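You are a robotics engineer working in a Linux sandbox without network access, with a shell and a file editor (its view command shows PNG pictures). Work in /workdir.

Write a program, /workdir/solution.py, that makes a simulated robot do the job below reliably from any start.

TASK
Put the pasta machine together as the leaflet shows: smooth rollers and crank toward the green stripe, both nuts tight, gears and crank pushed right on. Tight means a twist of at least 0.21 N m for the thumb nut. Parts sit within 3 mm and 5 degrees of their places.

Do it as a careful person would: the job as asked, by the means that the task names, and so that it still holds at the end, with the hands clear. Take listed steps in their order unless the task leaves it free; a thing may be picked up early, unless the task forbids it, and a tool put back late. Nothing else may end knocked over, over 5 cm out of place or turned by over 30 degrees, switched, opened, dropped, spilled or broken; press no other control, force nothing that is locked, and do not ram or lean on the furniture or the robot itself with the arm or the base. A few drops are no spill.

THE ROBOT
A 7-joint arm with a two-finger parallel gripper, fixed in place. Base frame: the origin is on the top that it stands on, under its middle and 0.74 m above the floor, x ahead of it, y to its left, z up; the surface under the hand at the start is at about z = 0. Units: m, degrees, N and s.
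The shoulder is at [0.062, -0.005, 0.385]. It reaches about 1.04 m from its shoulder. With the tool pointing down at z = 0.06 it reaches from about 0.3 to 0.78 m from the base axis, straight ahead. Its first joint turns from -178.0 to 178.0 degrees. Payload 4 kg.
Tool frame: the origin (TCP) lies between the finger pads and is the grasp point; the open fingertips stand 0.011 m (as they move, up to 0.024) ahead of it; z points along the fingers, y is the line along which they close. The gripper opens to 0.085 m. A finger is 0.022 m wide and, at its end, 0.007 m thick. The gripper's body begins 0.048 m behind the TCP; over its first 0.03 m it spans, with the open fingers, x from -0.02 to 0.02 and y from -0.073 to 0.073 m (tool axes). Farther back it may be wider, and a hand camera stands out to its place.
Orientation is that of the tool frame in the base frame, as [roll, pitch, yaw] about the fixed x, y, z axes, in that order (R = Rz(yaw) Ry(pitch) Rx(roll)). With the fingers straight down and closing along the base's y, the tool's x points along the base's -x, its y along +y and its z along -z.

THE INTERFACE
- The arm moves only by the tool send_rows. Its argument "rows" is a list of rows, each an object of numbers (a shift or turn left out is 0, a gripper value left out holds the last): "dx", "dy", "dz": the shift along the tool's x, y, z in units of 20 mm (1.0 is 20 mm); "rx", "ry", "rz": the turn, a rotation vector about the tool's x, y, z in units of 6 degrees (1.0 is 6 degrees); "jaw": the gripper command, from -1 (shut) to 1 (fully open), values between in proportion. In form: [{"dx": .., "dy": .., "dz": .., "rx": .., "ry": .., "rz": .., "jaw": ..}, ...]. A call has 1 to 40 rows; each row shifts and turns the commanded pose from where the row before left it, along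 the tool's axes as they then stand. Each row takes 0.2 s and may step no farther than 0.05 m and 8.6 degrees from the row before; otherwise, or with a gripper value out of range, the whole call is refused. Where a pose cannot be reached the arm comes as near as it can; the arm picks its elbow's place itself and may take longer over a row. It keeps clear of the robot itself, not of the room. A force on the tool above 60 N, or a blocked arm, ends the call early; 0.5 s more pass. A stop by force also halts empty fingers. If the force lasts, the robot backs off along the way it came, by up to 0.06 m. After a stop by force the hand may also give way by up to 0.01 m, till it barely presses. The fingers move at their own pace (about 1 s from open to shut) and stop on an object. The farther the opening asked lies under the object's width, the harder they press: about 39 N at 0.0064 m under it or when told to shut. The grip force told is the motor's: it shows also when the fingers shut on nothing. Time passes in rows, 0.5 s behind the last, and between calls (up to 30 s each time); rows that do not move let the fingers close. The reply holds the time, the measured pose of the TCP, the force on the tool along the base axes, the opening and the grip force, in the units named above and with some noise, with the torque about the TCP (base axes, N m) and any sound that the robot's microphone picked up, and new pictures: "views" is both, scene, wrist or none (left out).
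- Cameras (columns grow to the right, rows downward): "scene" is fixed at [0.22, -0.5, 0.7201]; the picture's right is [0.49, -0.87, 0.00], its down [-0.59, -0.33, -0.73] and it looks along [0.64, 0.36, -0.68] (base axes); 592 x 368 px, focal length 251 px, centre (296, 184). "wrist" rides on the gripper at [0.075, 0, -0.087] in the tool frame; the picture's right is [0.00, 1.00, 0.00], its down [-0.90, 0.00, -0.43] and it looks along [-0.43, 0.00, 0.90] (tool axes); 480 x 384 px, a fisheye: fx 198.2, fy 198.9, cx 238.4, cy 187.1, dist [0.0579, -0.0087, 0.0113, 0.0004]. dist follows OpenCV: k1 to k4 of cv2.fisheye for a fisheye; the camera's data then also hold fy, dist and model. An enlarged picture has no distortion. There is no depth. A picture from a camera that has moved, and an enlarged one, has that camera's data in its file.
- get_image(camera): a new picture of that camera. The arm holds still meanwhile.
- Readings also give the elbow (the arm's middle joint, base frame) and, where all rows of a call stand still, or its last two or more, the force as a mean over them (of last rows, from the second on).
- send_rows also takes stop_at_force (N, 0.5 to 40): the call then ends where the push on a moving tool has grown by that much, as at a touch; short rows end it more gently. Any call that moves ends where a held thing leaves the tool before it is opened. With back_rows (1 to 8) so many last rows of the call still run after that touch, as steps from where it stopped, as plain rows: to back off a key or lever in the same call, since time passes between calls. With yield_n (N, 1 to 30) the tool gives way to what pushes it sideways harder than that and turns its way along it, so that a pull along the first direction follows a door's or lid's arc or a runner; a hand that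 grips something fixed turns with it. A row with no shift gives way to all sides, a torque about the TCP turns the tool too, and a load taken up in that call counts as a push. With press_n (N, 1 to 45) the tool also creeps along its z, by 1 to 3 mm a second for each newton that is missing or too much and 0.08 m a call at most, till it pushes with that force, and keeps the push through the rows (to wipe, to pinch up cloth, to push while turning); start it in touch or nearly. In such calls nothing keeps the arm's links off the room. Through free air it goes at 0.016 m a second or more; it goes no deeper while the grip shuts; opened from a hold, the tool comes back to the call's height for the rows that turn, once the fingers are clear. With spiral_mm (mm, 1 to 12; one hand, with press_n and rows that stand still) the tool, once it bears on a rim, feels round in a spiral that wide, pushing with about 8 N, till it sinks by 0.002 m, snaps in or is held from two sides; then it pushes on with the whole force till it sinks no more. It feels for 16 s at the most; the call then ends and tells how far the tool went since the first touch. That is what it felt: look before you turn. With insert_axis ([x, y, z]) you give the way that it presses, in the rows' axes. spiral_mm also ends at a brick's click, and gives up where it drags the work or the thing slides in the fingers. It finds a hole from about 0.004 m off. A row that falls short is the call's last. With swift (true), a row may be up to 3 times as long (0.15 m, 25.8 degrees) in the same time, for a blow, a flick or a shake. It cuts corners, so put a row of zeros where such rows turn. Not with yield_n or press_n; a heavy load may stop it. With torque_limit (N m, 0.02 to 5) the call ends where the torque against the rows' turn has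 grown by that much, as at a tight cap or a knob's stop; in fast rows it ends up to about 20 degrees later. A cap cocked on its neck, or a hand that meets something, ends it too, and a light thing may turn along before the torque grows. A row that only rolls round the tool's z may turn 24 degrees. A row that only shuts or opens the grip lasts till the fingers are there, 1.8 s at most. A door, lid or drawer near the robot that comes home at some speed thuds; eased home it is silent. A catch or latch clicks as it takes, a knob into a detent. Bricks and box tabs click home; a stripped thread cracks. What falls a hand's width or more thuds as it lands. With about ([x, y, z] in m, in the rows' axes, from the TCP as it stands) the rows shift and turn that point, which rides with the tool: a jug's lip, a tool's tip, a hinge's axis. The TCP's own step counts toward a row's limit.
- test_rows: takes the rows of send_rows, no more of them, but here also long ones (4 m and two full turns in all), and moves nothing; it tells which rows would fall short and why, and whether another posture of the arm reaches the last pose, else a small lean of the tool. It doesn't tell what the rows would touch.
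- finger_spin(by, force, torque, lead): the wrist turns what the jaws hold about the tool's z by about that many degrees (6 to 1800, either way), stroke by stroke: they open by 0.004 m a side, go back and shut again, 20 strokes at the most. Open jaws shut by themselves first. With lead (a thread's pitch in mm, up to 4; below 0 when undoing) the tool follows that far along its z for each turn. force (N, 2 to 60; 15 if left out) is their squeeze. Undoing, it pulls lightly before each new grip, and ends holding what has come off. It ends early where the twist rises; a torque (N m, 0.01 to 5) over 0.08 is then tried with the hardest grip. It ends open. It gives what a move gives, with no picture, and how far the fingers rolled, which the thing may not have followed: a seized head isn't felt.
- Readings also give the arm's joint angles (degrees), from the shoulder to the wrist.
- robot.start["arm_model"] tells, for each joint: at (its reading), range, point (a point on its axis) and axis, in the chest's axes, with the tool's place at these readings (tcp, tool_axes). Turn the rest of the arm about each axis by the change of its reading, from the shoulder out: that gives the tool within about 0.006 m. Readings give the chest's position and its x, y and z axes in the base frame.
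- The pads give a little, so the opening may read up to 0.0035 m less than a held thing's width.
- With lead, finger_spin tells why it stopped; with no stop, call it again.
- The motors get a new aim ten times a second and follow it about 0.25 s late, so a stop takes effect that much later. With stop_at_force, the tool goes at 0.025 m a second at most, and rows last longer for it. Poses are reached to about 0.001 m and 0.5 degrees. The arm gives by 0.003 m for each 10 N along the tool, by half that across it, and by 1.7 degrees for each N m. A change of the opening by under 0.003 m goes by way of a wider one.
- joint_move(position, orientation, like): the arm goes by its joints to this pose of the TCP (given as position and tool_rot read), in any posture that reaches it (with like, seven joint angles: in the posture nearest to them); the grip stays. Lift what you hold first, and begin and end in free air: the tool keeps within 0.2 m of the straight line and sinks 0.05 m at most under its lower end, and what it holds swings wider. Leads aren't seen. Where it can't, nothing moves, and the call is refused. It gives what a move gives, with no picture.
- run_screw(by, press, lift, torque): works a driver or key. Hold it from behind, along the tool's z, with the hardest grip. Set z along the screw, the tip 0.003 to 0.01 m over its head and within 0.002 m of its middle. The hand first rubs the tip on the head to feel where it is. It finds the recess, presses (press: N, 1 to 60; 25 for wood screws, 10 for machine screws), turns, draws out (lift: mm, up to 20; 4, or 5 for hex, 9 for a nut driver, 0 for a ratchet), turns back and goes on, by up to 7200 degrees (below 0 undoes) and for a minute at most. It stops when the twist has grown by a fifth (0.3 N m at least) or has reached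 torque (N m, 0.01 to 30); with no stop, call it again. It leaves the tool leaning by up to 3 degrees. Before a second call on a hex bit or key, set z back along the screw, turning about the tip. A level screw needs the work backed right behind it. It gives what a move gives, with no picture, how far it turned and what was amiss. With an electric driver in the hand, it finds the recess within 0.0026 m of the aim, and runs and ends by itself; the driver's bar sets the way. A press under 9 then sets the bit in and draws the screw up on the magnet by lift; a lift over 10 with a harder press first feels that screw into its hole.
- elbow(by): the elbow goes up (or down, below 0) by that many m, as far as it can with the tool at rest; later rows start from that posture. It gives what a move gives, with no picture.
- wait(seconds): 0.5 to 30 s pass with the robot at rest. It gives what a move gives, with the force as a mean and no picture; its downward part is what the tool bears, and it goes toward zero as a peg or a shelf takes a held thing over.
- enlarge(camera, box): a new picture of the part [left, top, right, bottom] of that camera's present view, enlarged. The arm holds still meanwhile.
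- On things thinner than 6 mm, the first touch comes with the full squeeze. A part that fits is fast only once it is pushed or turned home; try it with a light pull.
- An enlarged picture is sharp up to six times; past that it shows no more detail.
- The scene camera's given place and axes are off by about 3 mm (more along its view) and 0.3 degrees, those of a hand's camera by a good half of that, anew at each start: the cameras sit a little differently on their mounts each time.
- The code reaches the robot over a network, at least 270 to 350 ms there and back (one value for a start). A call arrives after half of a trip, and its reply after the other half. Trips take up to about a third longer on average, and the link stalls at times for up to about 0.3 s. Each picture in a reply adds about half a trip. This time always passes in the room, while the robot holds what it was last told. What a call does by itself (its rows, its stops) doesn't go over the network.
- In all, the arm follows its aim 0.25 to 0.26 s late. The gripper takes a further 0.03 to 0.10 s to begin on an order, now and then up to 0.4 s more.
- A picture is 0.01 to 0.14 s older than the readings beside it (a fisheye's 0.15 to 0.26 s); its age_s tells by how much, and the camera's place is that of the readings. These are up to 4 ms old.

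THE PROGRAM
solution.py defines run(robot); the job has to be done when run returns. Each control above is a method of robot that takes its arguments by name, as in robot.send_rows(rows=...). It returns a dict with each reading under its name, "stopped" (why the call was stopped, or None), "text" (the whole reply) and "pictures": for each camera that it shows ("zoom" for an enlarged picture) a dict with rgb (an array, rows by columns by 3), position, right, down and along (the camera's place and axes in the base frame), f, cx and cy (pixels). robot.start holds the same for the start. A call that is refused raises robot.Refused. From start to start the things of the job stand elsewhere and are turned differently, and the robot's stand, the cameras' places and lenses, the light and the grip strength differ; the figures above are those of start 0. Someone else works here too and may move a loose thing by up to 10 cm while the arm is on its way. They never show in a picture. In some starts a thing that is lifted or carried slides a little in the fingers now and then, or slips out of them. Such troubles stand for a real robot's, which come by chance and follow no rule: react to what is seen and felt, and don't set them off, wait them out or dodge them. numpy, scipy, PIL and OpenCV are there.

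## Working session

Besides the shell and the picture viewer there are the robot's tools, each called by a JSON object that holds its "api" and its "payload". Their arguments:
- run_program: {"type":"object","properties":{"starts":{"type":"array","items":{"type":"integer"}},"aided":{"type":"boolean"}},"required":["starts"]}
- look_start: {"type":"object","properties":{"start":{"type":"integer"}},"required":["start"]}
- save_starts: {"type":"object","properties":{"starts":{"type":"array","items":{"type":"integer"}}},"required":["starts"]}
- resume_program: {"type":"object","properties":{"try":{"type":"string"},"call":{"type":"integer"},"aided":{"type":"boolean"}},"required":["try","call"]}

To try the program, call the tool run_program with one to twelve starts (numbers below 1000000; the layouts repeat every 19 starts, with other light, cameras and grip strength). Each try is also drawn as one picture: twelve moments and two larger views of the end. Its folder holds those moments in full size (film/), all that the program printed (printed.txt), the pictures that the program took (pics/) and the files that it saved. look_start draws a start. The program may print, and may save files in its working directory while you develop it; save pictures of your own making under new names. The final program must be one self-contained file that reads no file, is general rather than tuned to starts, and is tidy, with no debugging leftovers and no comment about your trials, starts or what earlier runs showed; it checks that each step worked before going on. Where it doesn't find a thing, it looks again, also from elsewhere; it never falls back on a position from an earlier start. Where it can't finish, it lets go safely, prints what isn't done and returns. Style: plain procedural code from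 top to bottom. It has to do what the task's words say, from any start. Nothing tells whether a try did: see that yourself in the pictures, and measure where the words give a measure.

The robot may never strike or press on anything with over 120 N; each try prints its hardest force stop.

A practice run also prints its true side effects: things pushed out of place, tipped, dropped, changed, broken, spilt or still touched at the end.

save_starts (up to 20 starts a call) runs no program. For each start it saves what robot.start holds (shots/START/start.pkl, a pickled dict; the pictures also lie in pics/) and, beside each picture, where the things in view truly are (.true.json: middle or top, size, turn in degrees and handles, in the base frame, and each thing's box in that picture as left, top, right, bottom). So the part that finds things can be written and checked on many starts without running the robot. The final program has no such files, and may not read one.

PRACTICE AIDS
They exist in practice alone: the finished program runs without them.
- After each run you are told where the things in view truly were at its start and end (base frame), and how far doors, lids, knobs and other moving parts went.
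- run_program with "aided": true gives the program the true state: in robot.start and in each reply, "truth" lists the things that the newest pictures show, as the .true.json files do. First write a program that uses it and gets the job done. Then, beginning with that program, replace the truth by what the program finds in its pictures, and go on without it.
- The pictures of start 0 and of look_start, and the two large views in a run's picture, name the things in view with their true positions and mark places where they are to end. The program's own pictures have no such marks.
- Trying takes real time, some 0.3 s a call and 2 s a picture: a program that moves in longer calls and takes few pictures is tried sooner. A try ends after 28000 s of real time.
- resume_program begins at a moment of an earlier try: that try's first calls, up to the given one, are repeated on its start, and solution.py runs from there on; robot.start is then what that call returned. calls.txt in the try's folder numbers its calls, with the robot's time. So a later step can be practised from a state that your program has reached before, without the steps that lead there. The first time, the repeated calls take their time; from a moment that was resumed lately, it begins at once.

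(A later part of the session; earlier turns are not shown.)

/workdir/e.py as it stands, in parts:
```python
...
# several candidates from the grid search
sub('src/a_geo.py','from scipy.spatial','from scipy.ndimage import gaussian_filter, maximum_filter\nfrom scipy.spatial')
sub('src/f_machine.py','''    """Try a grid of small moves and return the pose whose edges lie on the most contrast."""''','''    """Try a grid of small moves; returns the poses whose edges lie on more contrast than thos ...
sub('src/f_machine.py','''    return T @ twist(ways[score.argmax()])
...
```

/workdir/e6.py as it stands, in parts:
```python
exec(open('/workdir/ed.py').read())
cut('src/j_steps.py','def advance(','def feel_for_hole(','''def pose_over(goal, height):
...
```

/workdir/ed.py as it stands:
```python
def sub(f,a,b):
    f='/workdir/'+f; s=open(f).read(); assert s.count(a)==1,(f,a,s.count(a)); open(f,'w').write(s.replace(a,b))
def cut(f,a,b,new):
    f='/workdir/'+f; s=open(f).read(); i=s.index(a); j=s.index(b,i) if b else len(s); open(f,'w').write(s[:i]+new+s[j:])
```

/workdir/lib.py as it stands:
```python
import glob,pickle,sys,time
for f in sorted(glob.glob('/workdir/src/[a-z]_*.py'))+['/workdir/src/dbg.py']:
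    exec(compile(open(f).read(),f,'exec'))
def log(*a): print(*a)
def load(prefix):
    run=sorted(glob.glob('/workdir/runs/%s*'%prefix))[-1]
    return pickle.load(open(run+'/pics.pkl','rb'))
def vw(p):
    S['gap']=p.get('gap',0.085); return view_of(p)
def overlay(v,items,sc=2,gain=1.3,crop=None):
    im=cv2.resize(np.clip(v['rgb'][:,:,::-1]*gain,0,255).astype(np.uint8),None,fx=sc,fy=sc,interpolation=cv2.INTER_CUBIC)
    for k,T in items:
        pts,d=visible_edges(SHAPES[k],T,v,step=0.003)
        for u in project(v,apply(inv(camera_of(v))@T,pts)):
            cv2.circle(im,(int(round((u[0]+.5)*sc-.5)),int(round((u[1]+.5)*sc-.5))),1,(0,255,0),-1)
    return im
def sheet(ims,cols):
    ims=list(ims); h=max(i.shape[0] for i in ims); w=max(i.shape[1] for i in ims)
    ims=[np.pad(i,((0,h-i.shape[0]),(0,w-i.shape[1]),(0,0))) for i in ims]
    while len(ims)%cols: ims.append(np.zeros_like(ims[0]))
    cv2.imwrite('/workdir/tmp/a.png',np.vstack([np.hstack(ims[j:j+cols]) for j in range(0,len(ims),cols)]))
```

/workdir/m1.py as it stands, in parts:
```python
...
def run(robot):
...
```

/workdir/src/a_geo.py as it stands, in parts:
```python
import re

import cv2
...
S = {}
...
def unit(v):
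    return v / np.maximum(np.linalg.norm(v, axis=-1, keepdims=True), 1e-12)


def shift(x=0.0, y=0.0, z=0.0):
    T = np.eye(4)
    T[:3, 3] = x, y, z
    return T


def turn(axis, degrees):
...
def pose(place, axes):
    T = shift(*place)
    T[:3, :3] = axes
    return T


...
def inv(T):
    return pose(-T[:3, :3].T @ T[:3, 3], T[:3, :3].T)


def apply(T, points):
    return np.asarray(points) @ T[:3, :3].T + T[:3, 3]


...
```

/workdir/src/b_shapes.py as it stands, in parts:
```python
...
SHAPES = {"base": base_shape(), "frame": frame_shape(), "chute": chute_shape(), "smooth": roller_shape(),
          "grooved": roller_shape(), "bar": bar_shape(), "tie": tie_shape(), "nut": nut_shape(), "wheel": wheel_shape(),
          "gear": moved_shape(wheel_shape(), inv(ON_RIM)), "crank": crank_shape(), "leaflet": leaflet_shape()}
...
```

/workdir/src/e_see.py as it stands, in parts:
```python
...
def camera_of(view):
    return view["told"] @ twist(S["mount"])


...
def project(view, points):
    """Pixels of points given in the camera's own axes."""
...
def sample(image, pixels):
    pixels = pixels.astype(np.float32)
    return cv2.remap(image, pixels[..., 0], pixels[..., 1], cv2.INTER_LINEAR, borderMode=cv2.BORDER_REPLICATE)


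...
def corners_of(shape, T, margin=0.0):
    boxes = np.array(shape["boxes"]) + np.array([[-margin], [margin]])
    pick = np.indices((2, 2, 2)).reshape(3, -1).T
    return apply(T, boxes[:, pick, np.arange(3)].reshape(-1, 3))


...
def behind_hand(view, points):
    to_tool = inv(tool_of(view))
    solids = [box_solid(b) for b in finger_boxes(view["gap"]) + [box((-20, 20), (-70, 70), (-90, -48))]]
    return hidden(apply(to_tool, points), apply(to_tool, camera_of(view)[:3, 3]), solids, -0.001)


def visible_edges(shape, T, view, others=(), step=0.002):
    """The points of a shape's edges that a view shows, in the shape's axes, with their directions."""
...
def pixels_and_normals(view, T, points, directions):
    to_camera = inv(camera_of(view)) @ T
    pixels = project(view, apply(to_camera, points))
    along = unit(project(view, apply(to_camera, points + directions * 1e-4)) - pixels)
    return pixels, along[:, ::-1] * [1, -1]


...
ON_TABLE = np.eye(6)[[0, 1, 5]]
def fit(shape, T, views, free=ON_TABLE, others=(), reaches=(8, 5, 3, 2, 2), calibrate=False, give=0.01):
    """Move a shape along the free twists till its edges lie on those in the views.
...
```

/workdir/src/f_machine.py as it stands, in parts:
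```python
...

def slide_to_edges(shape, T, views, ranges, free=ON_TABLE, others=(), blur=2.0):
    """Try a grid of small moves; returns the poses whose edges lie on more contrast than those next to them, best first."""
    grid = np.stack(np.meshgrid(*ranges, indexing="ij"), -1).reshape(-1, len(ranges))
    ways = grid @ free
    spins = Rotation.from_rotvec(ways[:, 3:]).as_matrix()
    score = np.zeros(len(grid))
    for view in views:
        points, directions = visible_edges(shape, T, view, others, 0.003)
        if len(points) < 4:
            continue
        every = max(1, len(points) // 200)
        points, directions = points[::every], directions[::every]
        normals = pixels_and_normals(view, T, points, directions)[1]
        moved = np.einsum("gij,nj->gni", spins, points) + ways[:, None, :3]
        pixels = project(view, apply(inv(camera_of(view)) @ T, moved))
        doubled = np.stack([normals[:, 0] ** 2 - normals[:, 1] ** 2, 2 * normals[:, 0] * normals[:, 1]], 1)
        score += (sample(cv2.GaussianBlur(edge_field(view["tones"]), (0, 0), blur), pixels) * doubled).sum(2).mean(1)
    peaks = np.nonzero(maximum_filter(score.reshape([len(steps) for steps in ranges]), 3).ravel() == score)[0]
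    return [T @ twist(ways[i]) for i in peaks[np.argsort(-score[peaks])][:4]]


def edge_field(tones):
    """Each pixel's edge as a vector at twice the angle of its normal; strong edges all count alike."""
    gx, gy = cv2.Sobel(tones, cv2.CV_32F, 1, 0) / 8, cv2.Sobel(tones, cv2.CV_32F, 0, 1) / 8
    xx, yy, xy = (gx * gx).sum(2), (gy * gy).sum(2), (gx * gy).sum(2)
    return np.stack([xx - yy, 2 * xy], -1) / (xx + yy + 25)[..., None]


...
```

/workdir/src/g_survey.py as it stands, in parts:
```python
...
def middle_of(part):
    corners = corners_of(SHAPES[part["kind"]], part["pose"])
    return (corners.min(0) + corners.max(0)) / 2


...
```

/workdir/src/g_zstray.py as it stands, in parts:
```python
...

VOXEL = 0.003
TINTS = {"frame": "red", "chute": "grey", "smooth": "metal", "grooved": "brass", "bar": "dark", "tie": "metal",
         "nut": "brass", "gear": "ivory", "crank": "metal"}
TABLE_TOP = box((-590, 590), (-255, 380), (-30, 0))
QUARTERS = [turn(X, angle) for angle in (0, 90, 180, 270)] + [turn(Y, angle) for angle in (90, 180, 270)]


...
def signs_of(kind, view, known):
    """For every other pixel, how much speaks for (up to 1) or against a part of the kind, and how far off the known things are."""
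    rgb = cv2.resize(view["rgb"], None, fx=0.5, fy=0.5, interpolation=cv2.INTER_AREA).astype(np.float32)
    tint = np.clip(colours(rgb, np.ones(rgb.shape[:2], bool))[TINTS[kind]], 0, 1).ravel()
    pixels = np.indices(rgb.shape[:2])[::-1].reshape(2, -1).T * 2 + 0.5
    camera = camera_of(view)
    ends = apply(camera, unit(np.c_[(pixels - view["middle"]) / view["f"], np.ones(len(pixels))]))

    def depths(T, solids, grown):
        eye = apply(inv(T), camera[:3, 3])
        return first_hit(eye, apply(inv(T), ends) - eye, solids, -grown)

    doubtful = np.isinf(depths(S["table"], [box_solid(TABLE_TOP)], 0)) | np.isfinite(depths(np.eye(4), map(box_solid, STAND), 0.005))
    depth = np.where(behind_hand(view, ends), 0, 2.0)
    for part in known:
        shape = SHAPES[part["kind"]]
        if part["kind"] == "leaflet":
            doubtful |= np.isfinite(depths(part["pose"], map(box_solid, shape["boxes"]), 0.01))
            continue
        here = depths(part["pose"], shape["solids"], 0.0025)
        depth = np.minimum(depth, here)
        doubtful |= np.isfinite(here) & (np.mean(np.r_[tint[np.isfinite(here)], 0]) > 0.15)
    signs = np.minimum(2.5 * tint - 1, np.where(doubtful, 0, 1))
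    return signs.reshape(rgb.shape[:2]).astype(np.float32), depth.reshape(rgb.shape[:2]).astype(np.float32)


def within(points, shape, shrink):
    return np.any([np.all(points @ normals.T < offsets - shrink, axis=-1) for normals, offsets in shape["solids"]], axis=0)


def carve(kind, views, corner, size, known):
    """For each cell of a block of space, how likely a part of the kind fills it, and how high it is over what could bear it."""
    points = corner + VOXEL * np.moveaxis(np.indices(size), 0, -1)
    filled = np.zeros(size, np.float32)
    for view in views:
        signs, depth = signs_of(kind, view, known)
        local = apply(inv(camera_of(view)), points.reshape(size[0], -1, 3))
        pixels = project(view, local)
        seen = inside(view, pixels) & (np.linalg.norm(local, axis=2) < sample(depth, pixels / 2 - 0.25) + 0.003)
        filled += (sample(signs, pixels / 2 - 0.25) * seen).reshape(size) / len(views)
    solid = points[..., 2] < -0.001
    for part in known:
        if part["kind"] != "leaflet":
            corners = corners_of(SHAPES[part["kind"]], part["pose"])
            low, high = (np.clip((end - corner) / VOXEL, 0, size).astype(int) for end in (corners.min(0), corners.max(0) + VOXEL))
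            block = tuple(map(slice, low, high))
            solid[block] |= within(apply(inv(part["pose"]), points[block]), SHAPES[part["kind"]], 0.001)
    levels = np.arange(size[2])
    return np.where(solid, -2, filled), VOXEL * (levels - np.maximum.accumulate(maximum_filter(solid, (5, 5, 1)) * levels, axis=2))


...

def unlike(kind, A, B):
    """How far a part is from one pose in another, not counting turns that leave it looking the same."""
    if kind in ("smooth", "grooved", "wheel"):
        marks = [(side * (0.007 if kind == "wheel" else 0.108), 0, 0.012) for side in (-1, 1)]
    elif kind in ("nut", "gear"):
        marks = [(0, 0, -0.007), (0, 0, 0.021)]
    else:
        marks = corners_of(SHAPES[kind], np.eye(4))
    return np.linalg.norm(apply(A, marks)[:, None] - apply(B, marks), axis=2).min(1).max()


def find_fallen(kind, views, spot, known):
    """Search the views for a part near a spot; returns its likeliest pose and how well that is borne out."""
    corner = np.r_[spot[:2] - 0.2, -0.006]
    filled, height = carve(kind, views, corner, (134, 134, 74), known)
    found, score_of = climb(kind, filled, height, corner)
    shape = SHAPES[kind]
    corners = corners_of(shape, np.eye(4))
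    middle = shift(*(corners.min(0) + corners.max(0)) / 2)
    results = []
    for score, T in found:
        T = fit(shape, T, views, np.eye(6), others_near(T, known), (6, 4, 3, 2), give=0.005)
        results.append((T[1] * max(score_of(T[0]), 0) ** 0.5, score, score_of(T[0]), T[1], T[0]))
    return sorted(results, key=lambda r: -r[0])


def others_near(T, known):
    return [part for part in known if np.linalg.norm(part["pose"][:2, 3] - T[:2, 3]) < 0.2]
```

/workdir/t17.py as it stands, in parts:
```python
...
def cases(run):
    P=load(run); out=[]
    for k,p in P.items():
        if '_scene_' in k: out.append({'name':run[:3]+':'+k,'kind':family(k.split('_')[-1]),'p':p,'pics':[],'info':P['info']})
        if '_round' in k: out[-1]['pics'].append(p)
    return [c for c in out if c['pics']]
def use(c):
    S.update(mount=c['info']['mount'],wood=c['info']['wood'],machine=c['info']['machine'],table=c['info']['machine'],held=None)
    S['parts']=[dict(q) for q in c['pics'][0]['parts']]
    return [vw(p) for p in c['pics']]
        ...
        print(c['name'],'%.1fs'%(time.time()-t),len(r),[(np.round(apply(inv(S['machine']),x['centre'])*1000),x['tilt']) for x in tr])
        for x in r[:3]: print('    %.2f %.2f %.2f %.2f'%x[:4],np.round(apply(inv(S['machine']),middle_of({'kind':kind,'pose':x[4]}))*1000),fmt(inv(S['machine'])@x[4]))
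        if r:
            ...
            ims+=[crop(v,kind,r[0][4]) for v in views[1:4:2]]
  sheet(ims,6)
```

View /workdir/tmp/a.png

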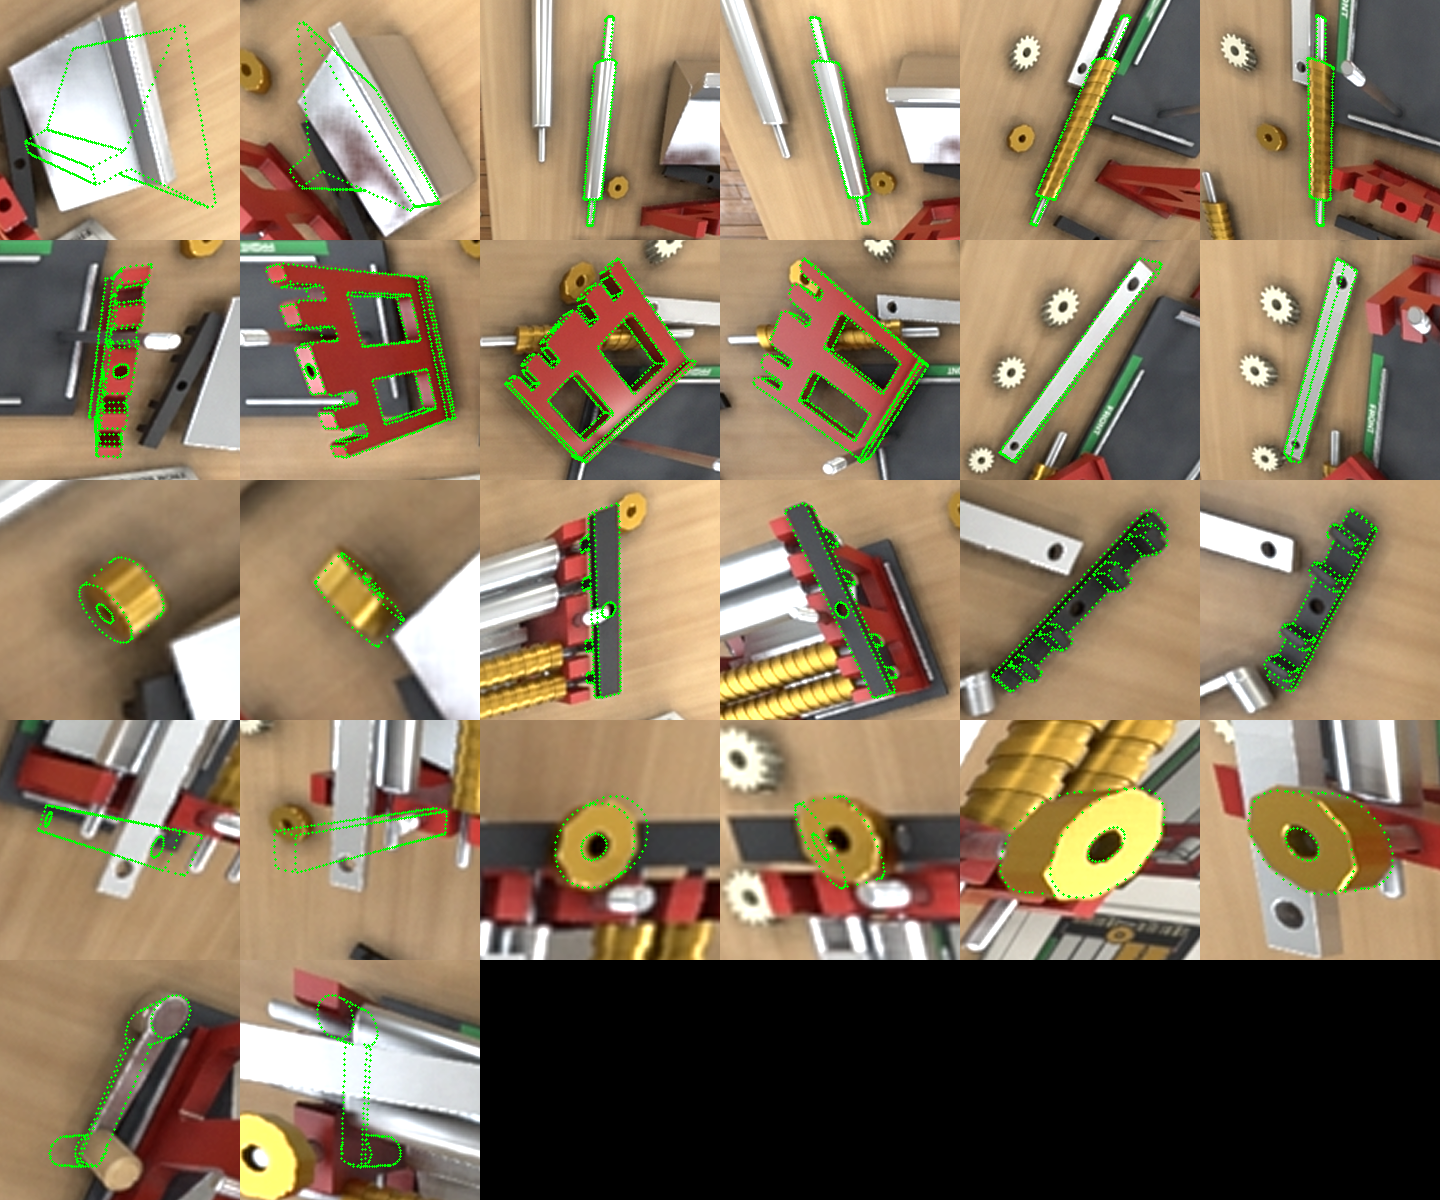

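```bash
cd /workdir && python3 - <<'EOF'
exec(open('/workdir/ed.py').read())
f='src/g_zstray.py'
cut(f,'    depth = np.where(behind_hand','def within(','''    layers = [np.where(behind_hand(view, ends), 0, 2.0)]
    for part in known:
        shape = SHAPES[part["kind"]]
        layers.append(depths(part["pose"], shape["solids"], 0.002))
        if part["kind"] == "leaflet":
            doubtful |= np.isfinite(depths(part["pose"], map(box_solid, shape["boxes"]), 0.01))
    nearest = np.argmin(layers, axis=0)
    doubtful |= (nearest > 0) & (np.bincount(nearest, tint) > 0.3 * np.bincount(nearest))[nearest]
    signs = np.minimum(2.5 * tint - 1, np.where(doubtful, 0.1, 1))
    return [image.reshape(rgb.shape[:2]).astype(np.float32) for image in (signs, np.min(layers, axis=0))]


''')
cut(f,'    return np.where(solid, -2','def unlike(','''    ground = np.maximum.accumulate(maximum_filter(solid, (5, 5, 1)) * levels, axis=2)
    return {"filled": filled, "blurred": gaussian_filter(filled, 1.2), "solid": solid, "height": VOXEL * (levels - ground), "corner": corner}


def probes(kind):
    """Points spread through the body of a part, and the weight that each has for its colour."""
    corners = corners_of(SHAPES[kind], np.eye(4))
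    points = np.random.default_rng(0).uniform(corners.min(0), corners.max(0), (30000, 3))
    points = points[within(points, SHAPES[kind], 0.001)]
    chosen, far = [], np.full(len(points), np.inf)
    for _ in range(90):
        chosen.append(points[far.argmax()])
        far = np.minimum(far, np.linalg.norm(points - chosen[-1], axis=1))
    coloured = np.abs(chosen)[:, 0] < {"grooved": 0.071, "crank": 0.028}.get(kind, 1)
    return np.array(chosen), coloured / coloured.sum()


def merit(space, points, weights, grid="filled"):
    """How well each set of probes lies in likely cells, out of other things and on something that bears it."""
    cells = np.clip(np.rint((points - space["corner"]) / VOXEL).astype(int), 0, np.array(space[grid].shape) - 1)
    cells = np.ravel_multi_index(np.moveaxis(cells, -1, 0), space[grid].shape)
    floating = np.maximum(space["height"].ravel()[cells].min(-1) - 0.007, 0)
    return space[grid].ravel()[cells] @ weights - 3 * space["solid"].ravel()[cells].mean(-1) - 12 * floating


def climb(kind, space, side):
    """The two best poses in the space for a part that has a given side more or less up."""
    random = np.random.default_rng(0)
    points, weights = probes(kind)
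    middle = points.mean(0)
    points = points - middle
    levers = np.sqrt((points**2).sum(1)[:, None] - points**2).max(0)
    odds = np.maximum(space["blurred"], 0).ravel().astype(float) ** 3 + 1e-15
    count = 900
    spins = Rotation.from_euler("xyz", random.uniform(-1, 1, (count, 3)) * [0.3, 0.3, np.pi]).as_matrix() @ side[:3, :3]
    cells = np.unravel_index(random.choice(len(odds), count, p=odds / odds.sum()), space["blurred"].shape)
    places = space["corner"] + VOXEL * np.stack(cells, 1) - np.einsum("nij,nj->ni", spins, points[random.choice(90, count, p=weights)])
    for grid, stride, kept in (("blurred", 0.024, 300), ("blurred", 0.012, 120), ("filled", 0.006, 120), ("filled", 0.003, 120)):
        scores = merit(space, points @ spins.transpose(0, 2, 1) + places[:, None], weights, grid)
        for _ in range(35):
            moves = stride * random.uniform(-1, 1, (len(spins), 6)) ** 3
            turned, shifted = spins @ Rotation.from_rotvec(moves[:, :3] / levers).as_matrix(), places + moves[:, 3:]
            tried = merit(space, points @ turned.transpose(0, 2, 1) + shifted[:, None], weights, grid)
            better = (tried > scores) & (turned[:, 2] @ side[2, :3] > 0.6)
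            spins[better], places[better], scores[better] = turned[better], shifted[better], tried[better]
        best = np.argsort(-scores)[:kept]
        spins, places = spins[best], places[best]
    poses = [pose(place, spin) @ shift(*-middle) for place, spin in zip(places, spins)]
    return poses[:1] + [T for T in poses if unlike(kind, T, poses[0]) > 0.008][:1]


''')
cut(f,'def find_fallen(','def others_near(','''def levelled(kind, T, side, keep=None):
    """A pose turned about the part's middle till the side is straight up, or as nearly as one of its axes, which is kept, allows."""
    middle = shift(*middle_of({"kind": kind, "pose": np.eye(4)}))
    up = T[2, :3] if keep is None else unit(T[2, :3] - keep * (T[2, :3] @ keep))
    return T @ middle @ pose([0, 0, 0], Rotation.align_vectors([up], [side[2, :3]])[0].as_matrix()) @ inv(middle)


def find_fallen(kind, views, spot, known):
    """Search the views for a part near a spot; returns its likeliest pose and how well that is borne out."""
    space = carve(kind, views, np.r_[spot[:2] - 0.2, -0.006], (134, 134, 74), known)
    points, weights = probes(kind)
    results = []
    for side in SIDES[kind]:
        for T in climb(kind, space, side):
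            starts = [T, levelled(kind, T, side)]
            length = np.eye(3)[np.ptp(points, axis=0).argmax()]
            if abs(length @ side[2, :3]) < 0.5:
                starts.append(levelled(kind, T, side, length))
            for start in starts:
                U, share = fit(SHAPES[kind], start, views, np.eye(6), others_near(T, known), (8, 5, 3, 2), give=0.005)
                m = merit(space, apply(U, points), weights)
                results.append((share * max(m, 0) ** 0.4, merit(space, apply(T, points), weights), m, share, U))
    return sorted(results, key=lambda r: -r[0])


''')
sub(f,'''QUARTERS = [turn(X, angle) for angle in (0, 90, 180, 270)] + [turn(Y, angle) for angle in (90, 180, 270)]
''','''# The turns that bring each side of a part up, leaving out those that look like another.
UPRIGHT, OVER, ON_X, ON_Y = np.eye(4), turn(X, 180), turn(Y, -90), turn(X, 90)
SIDES = {"frame": [UPRIGHT, ON_X, ON_Y, OVER], "chute": [UPRIGHT], "smooth": [UPRIGHT, ON_X], "grooved": [UPRIGHT, ON_X],
         "bar": [UPRIGHT, OVER, ON_X, ON_Y], "tie": [UPRIGHT, ON_Y, ON_X], "nut": [UPRIGHT, ON_X], "gear": [UPRIGHT, ON_X],
         "crank": [UPRIGHT, OVER, ON_X, OVER @ ON_X, ON_Y, OVER @ ON_Y]}
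''')
EOF
(python3 t17.py 020_start33 > tmp/o1.txt; cp tmp/a.png tmp/a1.png) & (sed 's/sheet(ims,6)/cv2.imwrite("tmp\/a2.png",np.vstack([np.hstack(ims[i:i+6]) for i in range(0,len(ims),6)]))/' t17.py > tmp/t17b.py; python3 tmp/t17b.py 022_start33 > tmp/o2.txt); wait; cat tmp/o1.txt tmp/o2.txt; python3 -c "
import cv2,numpy as np
cv2.imwrite('tmp/a.png',np.vstack([cv2.imread('tmp/a1.png'),cv2.imread('tmp/a2.png')]))"
```

```text
020:004_scene_chute 13.8s 6 [(array([-274.,   34.,   42.]), 12)]
    0.38 0.68 0.52 0.49 [-244.   34.   37.] (-237.8 33.7 30.7 | -44.1 1.4 89.8)
    0.37 0.69 0.50 0.49 [-249.   34.   35.] (-244.4 34.4 24.1 | -35.9 0.3 89.7)
    0.29 0.68 0.28 0.48 [-267.   35.   48.] (-267.0 34.7 17.9 | 3.1 0.3 89.4)
020:012_scene_smooth 12.5s 10 [(array([-243., -110.,   12.]), 90)]
    0.72 0.92 0.90 0.75 [-243. -110.   10.] (-243.1 -106.4 -1.1 | -15.9 0.2 -179.1)
    0.71 0.93 0.89 0.75 [-243. -110.   10.] (-243.0 -109.7 -1.5 | 0.1 0.3 -179.1)
    0.71 0.93 0.89 0.75 [-243. -110.   10.] (-243.0 -109.7 -1.5 | 0.1 0.3 -179.1)
020:020_scene_grooved 14.5s 10 [(array([128., -86.,  12.]), 90)]
    0.73 0.87 0.87 0.78 [129. -86.  11.] (128.6 -85.6 -1.2 | -0.1 -0.4 -177.9)
    0.73 0.87 0.87 0.78 [129. -86.  11.] (128.5 -85.6 -1.2 | -0.1 -0.5 -177.9)
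    0.73 0.90 0.87 0.78 [129. -86.  11.] (128.6 -85.6 -1.1 | 0.1 -0.4 -177.9)
020:028_scene_frame 26.8s 22 [(array([-109.,   18.,   62.]), 25)]
    0.70 0.62 0.59 0.86 [-112.   18.   61.] (-135.5 15.4 5.5 | -0.3 24.7 5.4)
    0.69 0.65 0.59 0.86 [-112.   18.   61.] (-135.5 15.4 5.5 | -0.3 24.7 5.4)
    0.47 0.42 0.55 0.60 [-115.   18.   61.] (-142.0 14.3 7.9 | 1.4 -28.7 -176.4)
020:036_scene_frame 28.1s 22 [(array([121., -64.,  31.]), 89)]
    0.65 0.60 0.58 0.81 [120. -64.  30.] (72.4 -24.6 29.9 | 55.8 -88.9 84.7)
    0.65 0.58 0.58 0.81 [120. -64.  30.] (72.4 -24.6 30.0 | 56.6 -88.9 83.9)
    0.65 0.58 0.58 0.81 [120. -64.  30.] (72.4 -24.6 29.9 | 56.3 -88.9 84.2)
020:092_scene_tie 14.5s 16 [(array([ -29., -125.,    5.]), 180)]
    0.85 0.93 0.86 0.91 [ -29. -125.    5.] (-28.9 -124.6 0.0 | -1.0 0.0 165.6)
    0.85 0.93 0.86 0.91 [ -29. -125.    5.] (-28.9 -124.6 0.0 | -1.0 0.0 165.6)
    0.85 0.92 0.86 0.91 [ -29. -125.    5.] (-28.9 -124.6 0.0 | 1.0 0.0 -14.4)
020:100_scene_nut 7.4s 10 [(array([-209.,  -50.,   14.]), 90)]
    0.74 0.74 0.74 0.84 [-209.  -49.   13.] (-215.5 -49.9 12.7 | -3.0 -84.2 -166.6)
    0.74 0.82 0.75 0.83 [-209.  -49.   13.] (-215.4 -49.8 12.5 | 0.6 -84.2 -170.8)
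    0.73 0.82 0.74 0.83 [-209.  -49.   13.] (-215.4 -49.9 12.6 | 52.3 -80.1 136.9)
022:003_scene_bar 18.9s 22 [(array([-99.,  -1., 130.]), 0)]
    0.62 0.42 0.40 0.88 [-99.  -0. 130.] (-98.6 -0.3 118.5 | -0.3 0.7 -179.4)
    0.61 0.42 0.39 0.89 [-99.  -0. 130.] (-97.7 -0.4 118.6 | -0.3 2.9 -179.5)
    0.61 0.42 0.39 0.89 [-99.  -0. 130.] (-97.6 -0.4 118.6 | -0.2 3.2 -179.5)
022:011_scene_bar 19.3s 22 [(array([270., -34.,  11.]), 180)]
    0.66 0.65 0.61 0.80 [269. -34.  11.] (269.5 -33.7 22.3 | 179.8 -0.0 -22.1)
    0.66 0.65 0.61 0.80 [269. -34.  11.] (269.5 -33.7 22.3 | 179.8 -0.0 -22.1)
    0.65 0.65 0.60 0.80 [269. -34.  11.] (269.5 -33.6 22.3 | 179.8 -0.0 -22.1)
022:019_scene_tie 21.0s 16 [(array([ 36., -36., 137.]), 3)]
    0.62 0.36 0.34 0.96 [ 36. -35. 137.] (36.6 -34.4 131.5 | -3.2 3.4 -179.8)
    0.62 0.36 0.34 0.96 [ 36. -35. 137.] (36.6 -34.5 131.6 | -2.9 3.3 -179.7)
    0.62 0.36 0.34 0.96 [ 36. -35. 137.] (36.6 -34.4 131.5 | -3.1 3.3 -179.8)
022:027_scene_nut 13.6s 10 [(array([-98., -14., 148.]), 0)]
    0.88 0.91 0.84 0.94 [-97. -14. 148.] (-97.5 -13.9 140.8 | 0.5 0.2 65.2)
    0.87 0.91 0.84 0.94 [-97. -14. 148.] (-97.5 -13.9 140.8 | 0.5 0.1 82.8)
    0.87 0.91 0.83 0.94 [-97. -14. 148.] (-97.5 -13.7 140.8 | 0.8 -0.6 67.8)
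022:035_scene_nut 14.2s 10 []
    0.60 0.48 0.44 0.84 [ 80.   0. 167.] (80.1 0.5 159.9 | 0.3 0.1 58.4)
    0.60 0.48 0.42 0.84 [ 80.   0. 167.] (80.2 0.5 160.0 | 0.1 0.3 60.9)
    0.60 0.49 0.40 0.86 [ 80.   0. 167.] (80.3 0.5 160.0 | 0.2 0.7 -171.5)
022:132_scene_crank 22.3s 32 [(array([120., -19.,  29.]), 18)]
    0.33 0.28 0.25 0.58 [116. -10.  31.] (134.6 -59.5 35.3 | -104.2 -48.4 109.0)
    0.31 0.47 0.43 0.44 [122. -43.  47.] (125.0 -0.9 13.1 | 92.8 1.8 -77.3)
    0.30 0.47 0.47 0.41 [122. -43.  47.] (125.3 -5.1 10.1 | 91.2 -3.8 -78.6)
```

View /workdir/tmp/a.png

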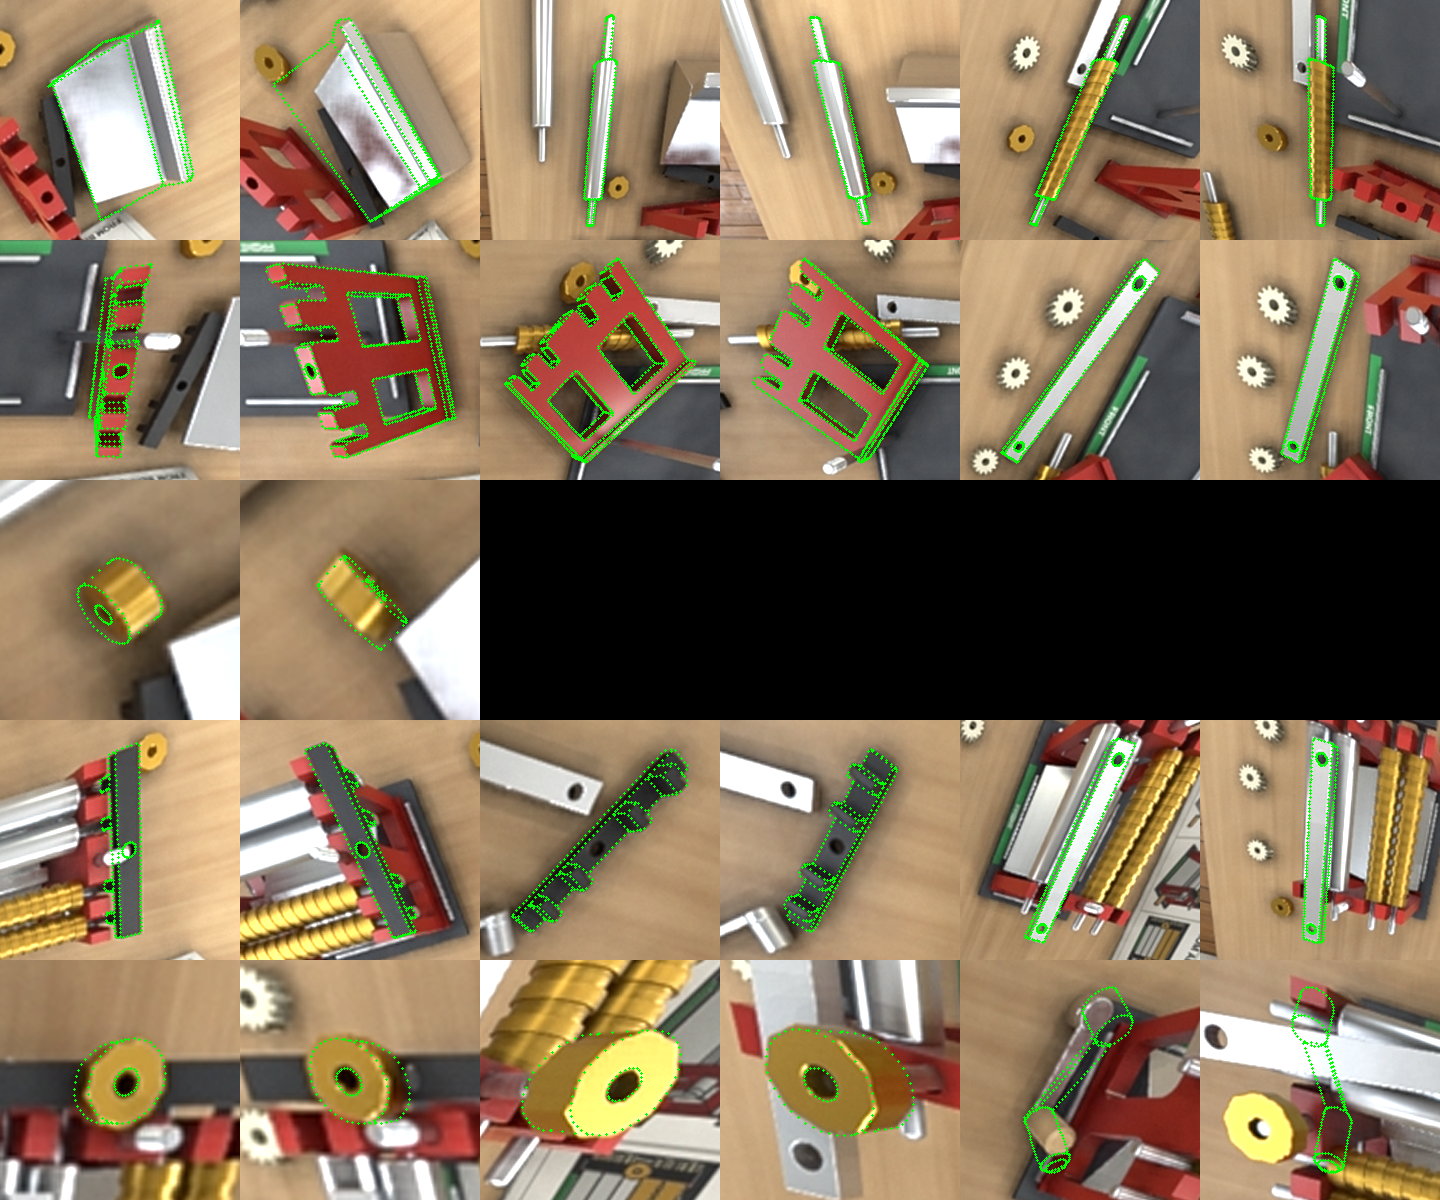

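```bash
cd /workdir && python3 - <<'EOF'
exec(open('/workdir/ed.py').read())
cut('src/f_machine.py','def slide_to_edges(','def edge_field(','''def twists(ways):
    poses = np.tile(np.eye(4), (len(ways), 1, 1))
    poses[:, :3, :3], poses[:, :3, 3] = Rotation.from_rotvec(ways[:, 3:]).as_matrix(), ways[:, :3]
    return poses


def apply_each(poses, points):
    return points @ poses[:, :3, :3].transpose(0, 2, 1) + poses[:, None, :3, 3]


def edges_to_match(shape, T, views, others, blur, most=200):
    """For each view that shows a shape: the view, its edges, and points of the shape's edges with the way that they run."""
    matches = []
    for view in views:
        points, directions = visible_edges(shape, T, view, others, 0.003)
        if len(points) >= 4:
            every = max(1, len(points) // most)
            nx, ny = pixels_and_normals(view, T, points[::every], directions[::every])[1].T
            field = cv2.GaussianBlur(edge_field(view["tones"]), (0, 0), blur)
            matches.append((view, field, points[::every], np.stack([nx * nx - ny * ny, 2 * nx * ny], 1)))
    return matches


def contrast(matches, poses):
    """How much contrast the edges lie on, for each of some poses close to the one that they were drawn for."""
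    score = np.zeros(len(poses))
    for view, field, points, normals in matches:
        pixels = project(view, apply_each(inv(camera_of(view)) @ poses, points))
        score += (sample(field, pixels) * normals).sum(2).mean(1) / len(matches)
    return score


def slide_to_edges(shape, T, views, ranges, free=ON_TABLE, others=(), blur=2.0):
    """Try a grid of small moves; returns the poses whose edges lie on more contrast than those next to them, best first."""
    poses = T @ twists(np.stack(np.meshgrid(*ranges, indexing="ij"), -1).reshape(-1, len(ranges)) @ free)
    score = contrast(edges_to_match(shape, T, views, others, blur), poses)
    peaks = np.nonzero(maximum_filter(score.reshape([len(steps) for steps in ranges]), 3).ravel() == score)[0]
    return list(poses[peaks[np.argsort(-score[peaks])][:4]])


''')
f='src/g_zstray.py'
cut(f,'def probes(','def unlike(','''@functools.cache
def probes(kind):
    """Points spread through the body of a part, and the weight that each has for its colour."""
    corners = corners_of(SHAPES[kind], np.eye(4))
    points = np.random.default_rng(0).uniform(corners.min(0), corners.max(0), (30000, 3))
    points = points[within(points, SHAPES[kind], 0.001)]
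    chosen, far = [], np.full(len(points), np.inf)
    for _ in range(90):
        chosen.append(points[far.argmax()])
        far = np.minimum(far, np.linalg.norm(points - chosen[-1], axis=1))
    coloured = np.abs(chosen)[:, 0] < {"grooved": 0.071, "crank": 0.028}.get(kind, 1)
    return np.array(chosen), coloured / coloured.sum()


def merit(kind, space, poses, grid="filled"):
    """For each pose, how well the part lies in likely cells, out of other things and on something that bears it."""
    points, weights = probes(kind)
    cells = np.rint((apply_each(poses, points) - space["corner"]) / VOXEL).astype(int)
    cells = np.ravel_multi_index(np.moveaxis(cells, -1, 0), space[grid].shape, mode="clip")
    floating = np.maximum(space["height"].ravel()[cells].min(-1) - 0.007, 0)
    return space[grid].ravel()[cells] @ weights - 3 * space["solid"].ravel()[cells].mean(-1) - 12 * floating


def climb(kind, poses, rate, stride, rounds):
    """Shake each pose about the part's middle and keep the moves that rate higher; returns the poses, best first."""
    middle = probes(kind)[0].mean(0)
    squares = (probes(kind)[0] - middle) ** 2
    sizes = stride / np.r_[1, 1, 1, np.sqrt(squares.sum(1)[:, None] - squares).max(0)]
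    scores = rate(poses)
    for _ in range(rounds):
        moved = poses @ shift(*middle) @ twists(sizes * RANDOM.uniform(-1, 1, (len(poses), 6)) ** 3) @ shift(*-middle)
        tried = rate(moved)
        poses, scores = np.where((tried > scores)[:, None, None], moved, poses), np.maximum(tried, scores)
    return poses[np.argsort(-scores)]


def guesses_by_colour(kind, space, side, count=900):
    """The two poses that fill the likeliest cells with a given side of the part more or less up."""
    points, weights = probes(kind)
    odds = np.maximum(space["blurred"], 0).ravel().astype(float) ** 3 + 1e-15
    cells = np.stack(np.unravel_index(RANDOM.choice(len(odds), count, p=odds / odds.sum()), space["blurred"].shape), 1)
    poses = twists(np.c_[space["corner"] + VOXEL * cells, RANDOM.uniform(-1, 1, (count, 3)) * [0.25, 0.25, np.pi]]) @ side
    poses = poses @ twists(np.c_[-points[RANDOM.choice(len(points), count, p=weights)], np.zeros((count, 3))])
    for grid, stride, kept in (("blurred", 0.024, 300), ("blurred", 0.012, 120), ("filled", 0.006, 120), ("filled", 0.003, 120)):
        poses = climb(kind, poses, lambda P: merit(kind, space, P, grid) - (P[:, 2, :3] @ side[2, :3] < 0.6), stride, 35)[:kept]
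    return [poses[0]] + [T for T in poses if unlike(kind, T, poses[0]) > 0.008][:1]


''')
cut(f,'def find_fallen(','def others_near(','''def find_fallen(kind, views, spot, known):
    """Search the views for a part near a spot; returns its likeliest pose and how well that is borne out."""
    space = carve(kind, views, np.r_[spot[:2] - 0.2, -0.006], (134, 134, 74), known)
    length = np.eye(3)[np.ptp(probes(kind)[0], axis=0).argmax()]
    starts = []
    for side in SIDES[kind]:
        for T in guesses_by_colour(kind, space, side):
            starts += [T, levelled(kind, T, side)] + [levelled(kind, T, side, length)] * int(abs(length @ side[2, :3]) < 0.5)
    starts = [(0, T) for T in starts]
    for stride, blur, count, kept in ((0.012, 3, 40, 6), (0.008, 2, 100, 4)):
        rated = []
        for T in distinct(kind, starts):
            matches = edges_to_match(SHAPES[kind], T, views, others_near(T, known), blur, 70)
            rate = lambda poses: contrast(matches, poses) + 0.15 * merit(kind, space, poses)
            best = climb(kind, np.tile(T, (count, 1, 1)), rate, stride, 40)[:1]
            rated.append((rate(best)[0], best[0]))
        starts = sorted(rated, key=lambda item: -item[0])[:kept]
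    results = []
    for score, T in starts:
        U, share = fit(SHAPES[kind], T, views, np.eye(6), others_near(T, known), (5, 3, 2, 2), give=0.005)
        m = merit(kind, space, U[None])[0]
        results.append((share * max(m, 0) ** 0.4, score, m, share, U))
    return sorted(results, key=lambda r: -r[0])


def distinct(kind, rated):
    poses = []
    for score, T in rated:
        if all(unlike(kind, T, other) > 0.003 for other in poses):
            poses.append(T)
    return poses


''')
sub(f,'VOXEL = 0.003\n','VOXEL = 0.003\nRANDOM = np.random.default_rng(0)\n')
sub('src/a_geo.py','import re\n','import functools\nimport re\n')
EOF
cat > t17.sh <<'EOF'
(python3 t17.py 020_start33 > tmp/o1.txt; cp tmp/a.png tmp/a1.png) & (sed 's/sheet(ims,6)/cv2.imwrite("tmp\/a2.png",np.vstack([np.hstack(ims[i:i+6]) for i in range(0,len(ims),6)]))/' t17.py > tmp/t17b.py; python3 tmp/t17b.py 022_start33 > tmp/o2.txt); wait; cat tmp/o1.txt tmp/o2.txt; python3 -c "
import cv2,numpy as np
cv2.imwrite('tmp/a.png',np.vstack([cv2.imread('tmp/a1.png'),cv2.imread('tmp/a2.png')]))"
EOF
sed -i 's/for x in r\[:3\]/for x in r[:2]/' t17.py; OMP_NUM_THREADS=1 bash t17.sh
```

```text
020:004_scene_chute 8.1s 4 [(array([-274.,   34.,   42.]), 12)]
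    0.59 0.53 0.46 0.80 [-269.   35.   36.] (-267.3 34.9 11.2 | -12.0 -0.2 89.4)
    0.59 0.53 0.46 0.80 [-269.   35.   36.] (-267.3 34.9 11.2 | -12.0 -0.2 89.4)
020:012_scene_smooth 9.8s 4 [(array([-243., -110.,   12.]), 90)]
    0.72 0.58 0.91 0.74 [-243. -110.   10.] (-243.0 -114.2 -0.7 | -22.2 -0.2 0.9)
    0.71 0.58 0.88 0.75 [-243. -110.   10.] (-243.1 -107.0 -1.3 | 12.6 -0.3 0.9)
020:020_scene_grooved 10.3s 4 [(array([128., -86.,  12.]), 90)]
    0.73 0.50 0.85 0.78 [129. -86.  11.] (128.7 -90.7 -0.0 | -25.3 0.5 2.1)
    0.73 0.49 0.86 0.77 [129. -86.  11.] (128.7 -90.6 -0.1 | -24.6 0.5 2.1)
020:028_scene_frame 15.7s 4 [(array([-109.,   18.,   62.]), 25)]
    0.71 0.40 0.63 0.86 [-112.   18.   61.] (-135.5 15.4 5.5 | 0.3 -24.7 -174.6)
    0.71 0.40 0.63 0.86 [-112.   18.   61.] (-135.5 15.4 5.5 | 0.3 -24.7 -174.6)
020:036_scene_frame 14.0s 4 [(array([121., -64.,  31.]), 89)]
    0.65 0.46 0.59 0.81 [120. -64.  30.] (72.4 -24.6 29.9 | -55.5 88.9 -94.9)
    0.65 0.46 0.58 0.81 [120. -64.  30.] (72.4 -24.6 29.9 | 56.6 -88.9 84.0)
020:092_scene_tie 11.8s 4 [(array([ -29., -125.,    5.]), 180)]
    0.86 0.65 0.86 0.91 [ -29. -125.    5.] (-28.9 -124.6 -0.0 | -1.0 -0.0 165.6)
    0.85 0.64 0.86 0.91 [ -29. -125.    5.] (-28.9 -124.6 -0.0 | -1.0 -0.0 165.6)
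020:100_scene_nut 7.7s 4 [(array([-209.,  -50.,   14.]), 90)]
    0.74 0.38 0.81 0.80 [-209.  -49.   13.] (-201.7 -47.4 13.9 | 145.3 -82.6 -135.1)
    0.41 0.28 0.61 0.50 [-210.  -50.   10.] (-214.4 -51.5 4.4 | 19.1 -30.6 160.9)
022:003_scene_bar 14.3s 4 [(array([-99.,  -1., 130.]), 0)]
    0.61 0.42 0.39 0.89 [-99.  -0. 130.] (-99.0 -0.4 118.5 | -0.3 -0.5 -179.4)
    0.61 0.41 0.39 0.89 [-99.  -0. 130.] (-99.0 -0.4 118.5 | -0.3 -0.4 -179.4)
022:011_scene_bar 12.8s 4 [(array([270., -34.,  11.]), 180)]
    0.66 0.38 0.61 0.81 [269. -34.  11.] (269.5 -33.7 22.4 | 179.8 0.1 -22.1)
    0.63 0.35 0.53 0.81 [269. -34.  11.] (269.5 -33.7 22.4 | -179.8 -0.1 157.9)
022:019_scene_tie 11.2s 4 [(array([ 36., -36., 137.]), 3)]
    0.63 0.55 0.34 0.97 [ 36. -35. 136.] (36.6 -34.3 131.5 | -3.8 3.3 -179.8)
    0.62 0.55 0.34 0.96 [ 36. -35. 136.] (36.1 -35.0 141.4 | 175.3 3.2 -179.8)
022:027_scene_nut 8.4s 4 [(array([-98., -14., 148.]), 0)]
    0.89 0.47 0.85 0.95 [-97. -14. 148.] (-97.3 -14.2 140.8 | 1.2 -0.6 -149.9)
    0.88 0.45 0.84 0.94 [-98. -14. 148.] (-97.7 -13.9 140.7 | -0.4 -1.3 -147.5)
022:035_scene_nut 9.1s 3 []
    0.60 0.44 0.42 0.85 [ 80.   0. 167.] (80.2 0.4 160.0 | -0.3 -0.2 -83.7)
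    0.58 0.48 0.41 0.84 [ 80.   0. 167.] (80.1 0.5 160.0 | -0.5 0.0 -102.3)
022:132_scene_crank 14.4s 4 [(array([120., -19.,  29.]), 18)]
    0.36 0.33 0.35 0.55 [118.  -9.  33.] (111.5 -61.9 29.7 | 94.1 47.5 96.4)
    0.35 0.26 0.36 0.53 [118.  -9.  33.] (111.2 -61.7 29.2 | 89.7 47.4 92.9)
```

```bash
cd /workdir && cat > tmp/q.py <<'EOF'
import sys; sys.argv=['x']
exec(open('t17.py').read().split("if __name__")[0])
c=cases('022_start33')[-1]; views=use(c); known=[q for q in S['parts'] if not q.get('rough')]
ims=[];row2=[]
for v in views:
    px=project(v,apply(inv(camera_of(v)),c['p']['spot'])); h=110; k=288/2/h
    M=np.array([[k,0,144-k*px[0]],[0,k,144-k*px[1]]])
    ims.append(cv2.warpAffine(v['rgb'][:,:,::-1],M,(288,288),flags=cv2.INTER_CUBIC))
    s,d=signs_of('crank',v,known); s=cv2.resize(s,None,fx=2,fy=2)
    row2.append(cv2.cvtColor(cv2.warpAffine(((s+1)*127).astype(np.uint8),M,(288,288)),cv2.COLOR_GRAY2BGR))
sheet(ims+row2,len(views))
EOF
python3 tmp/q.py
```

```text
(no output)
```

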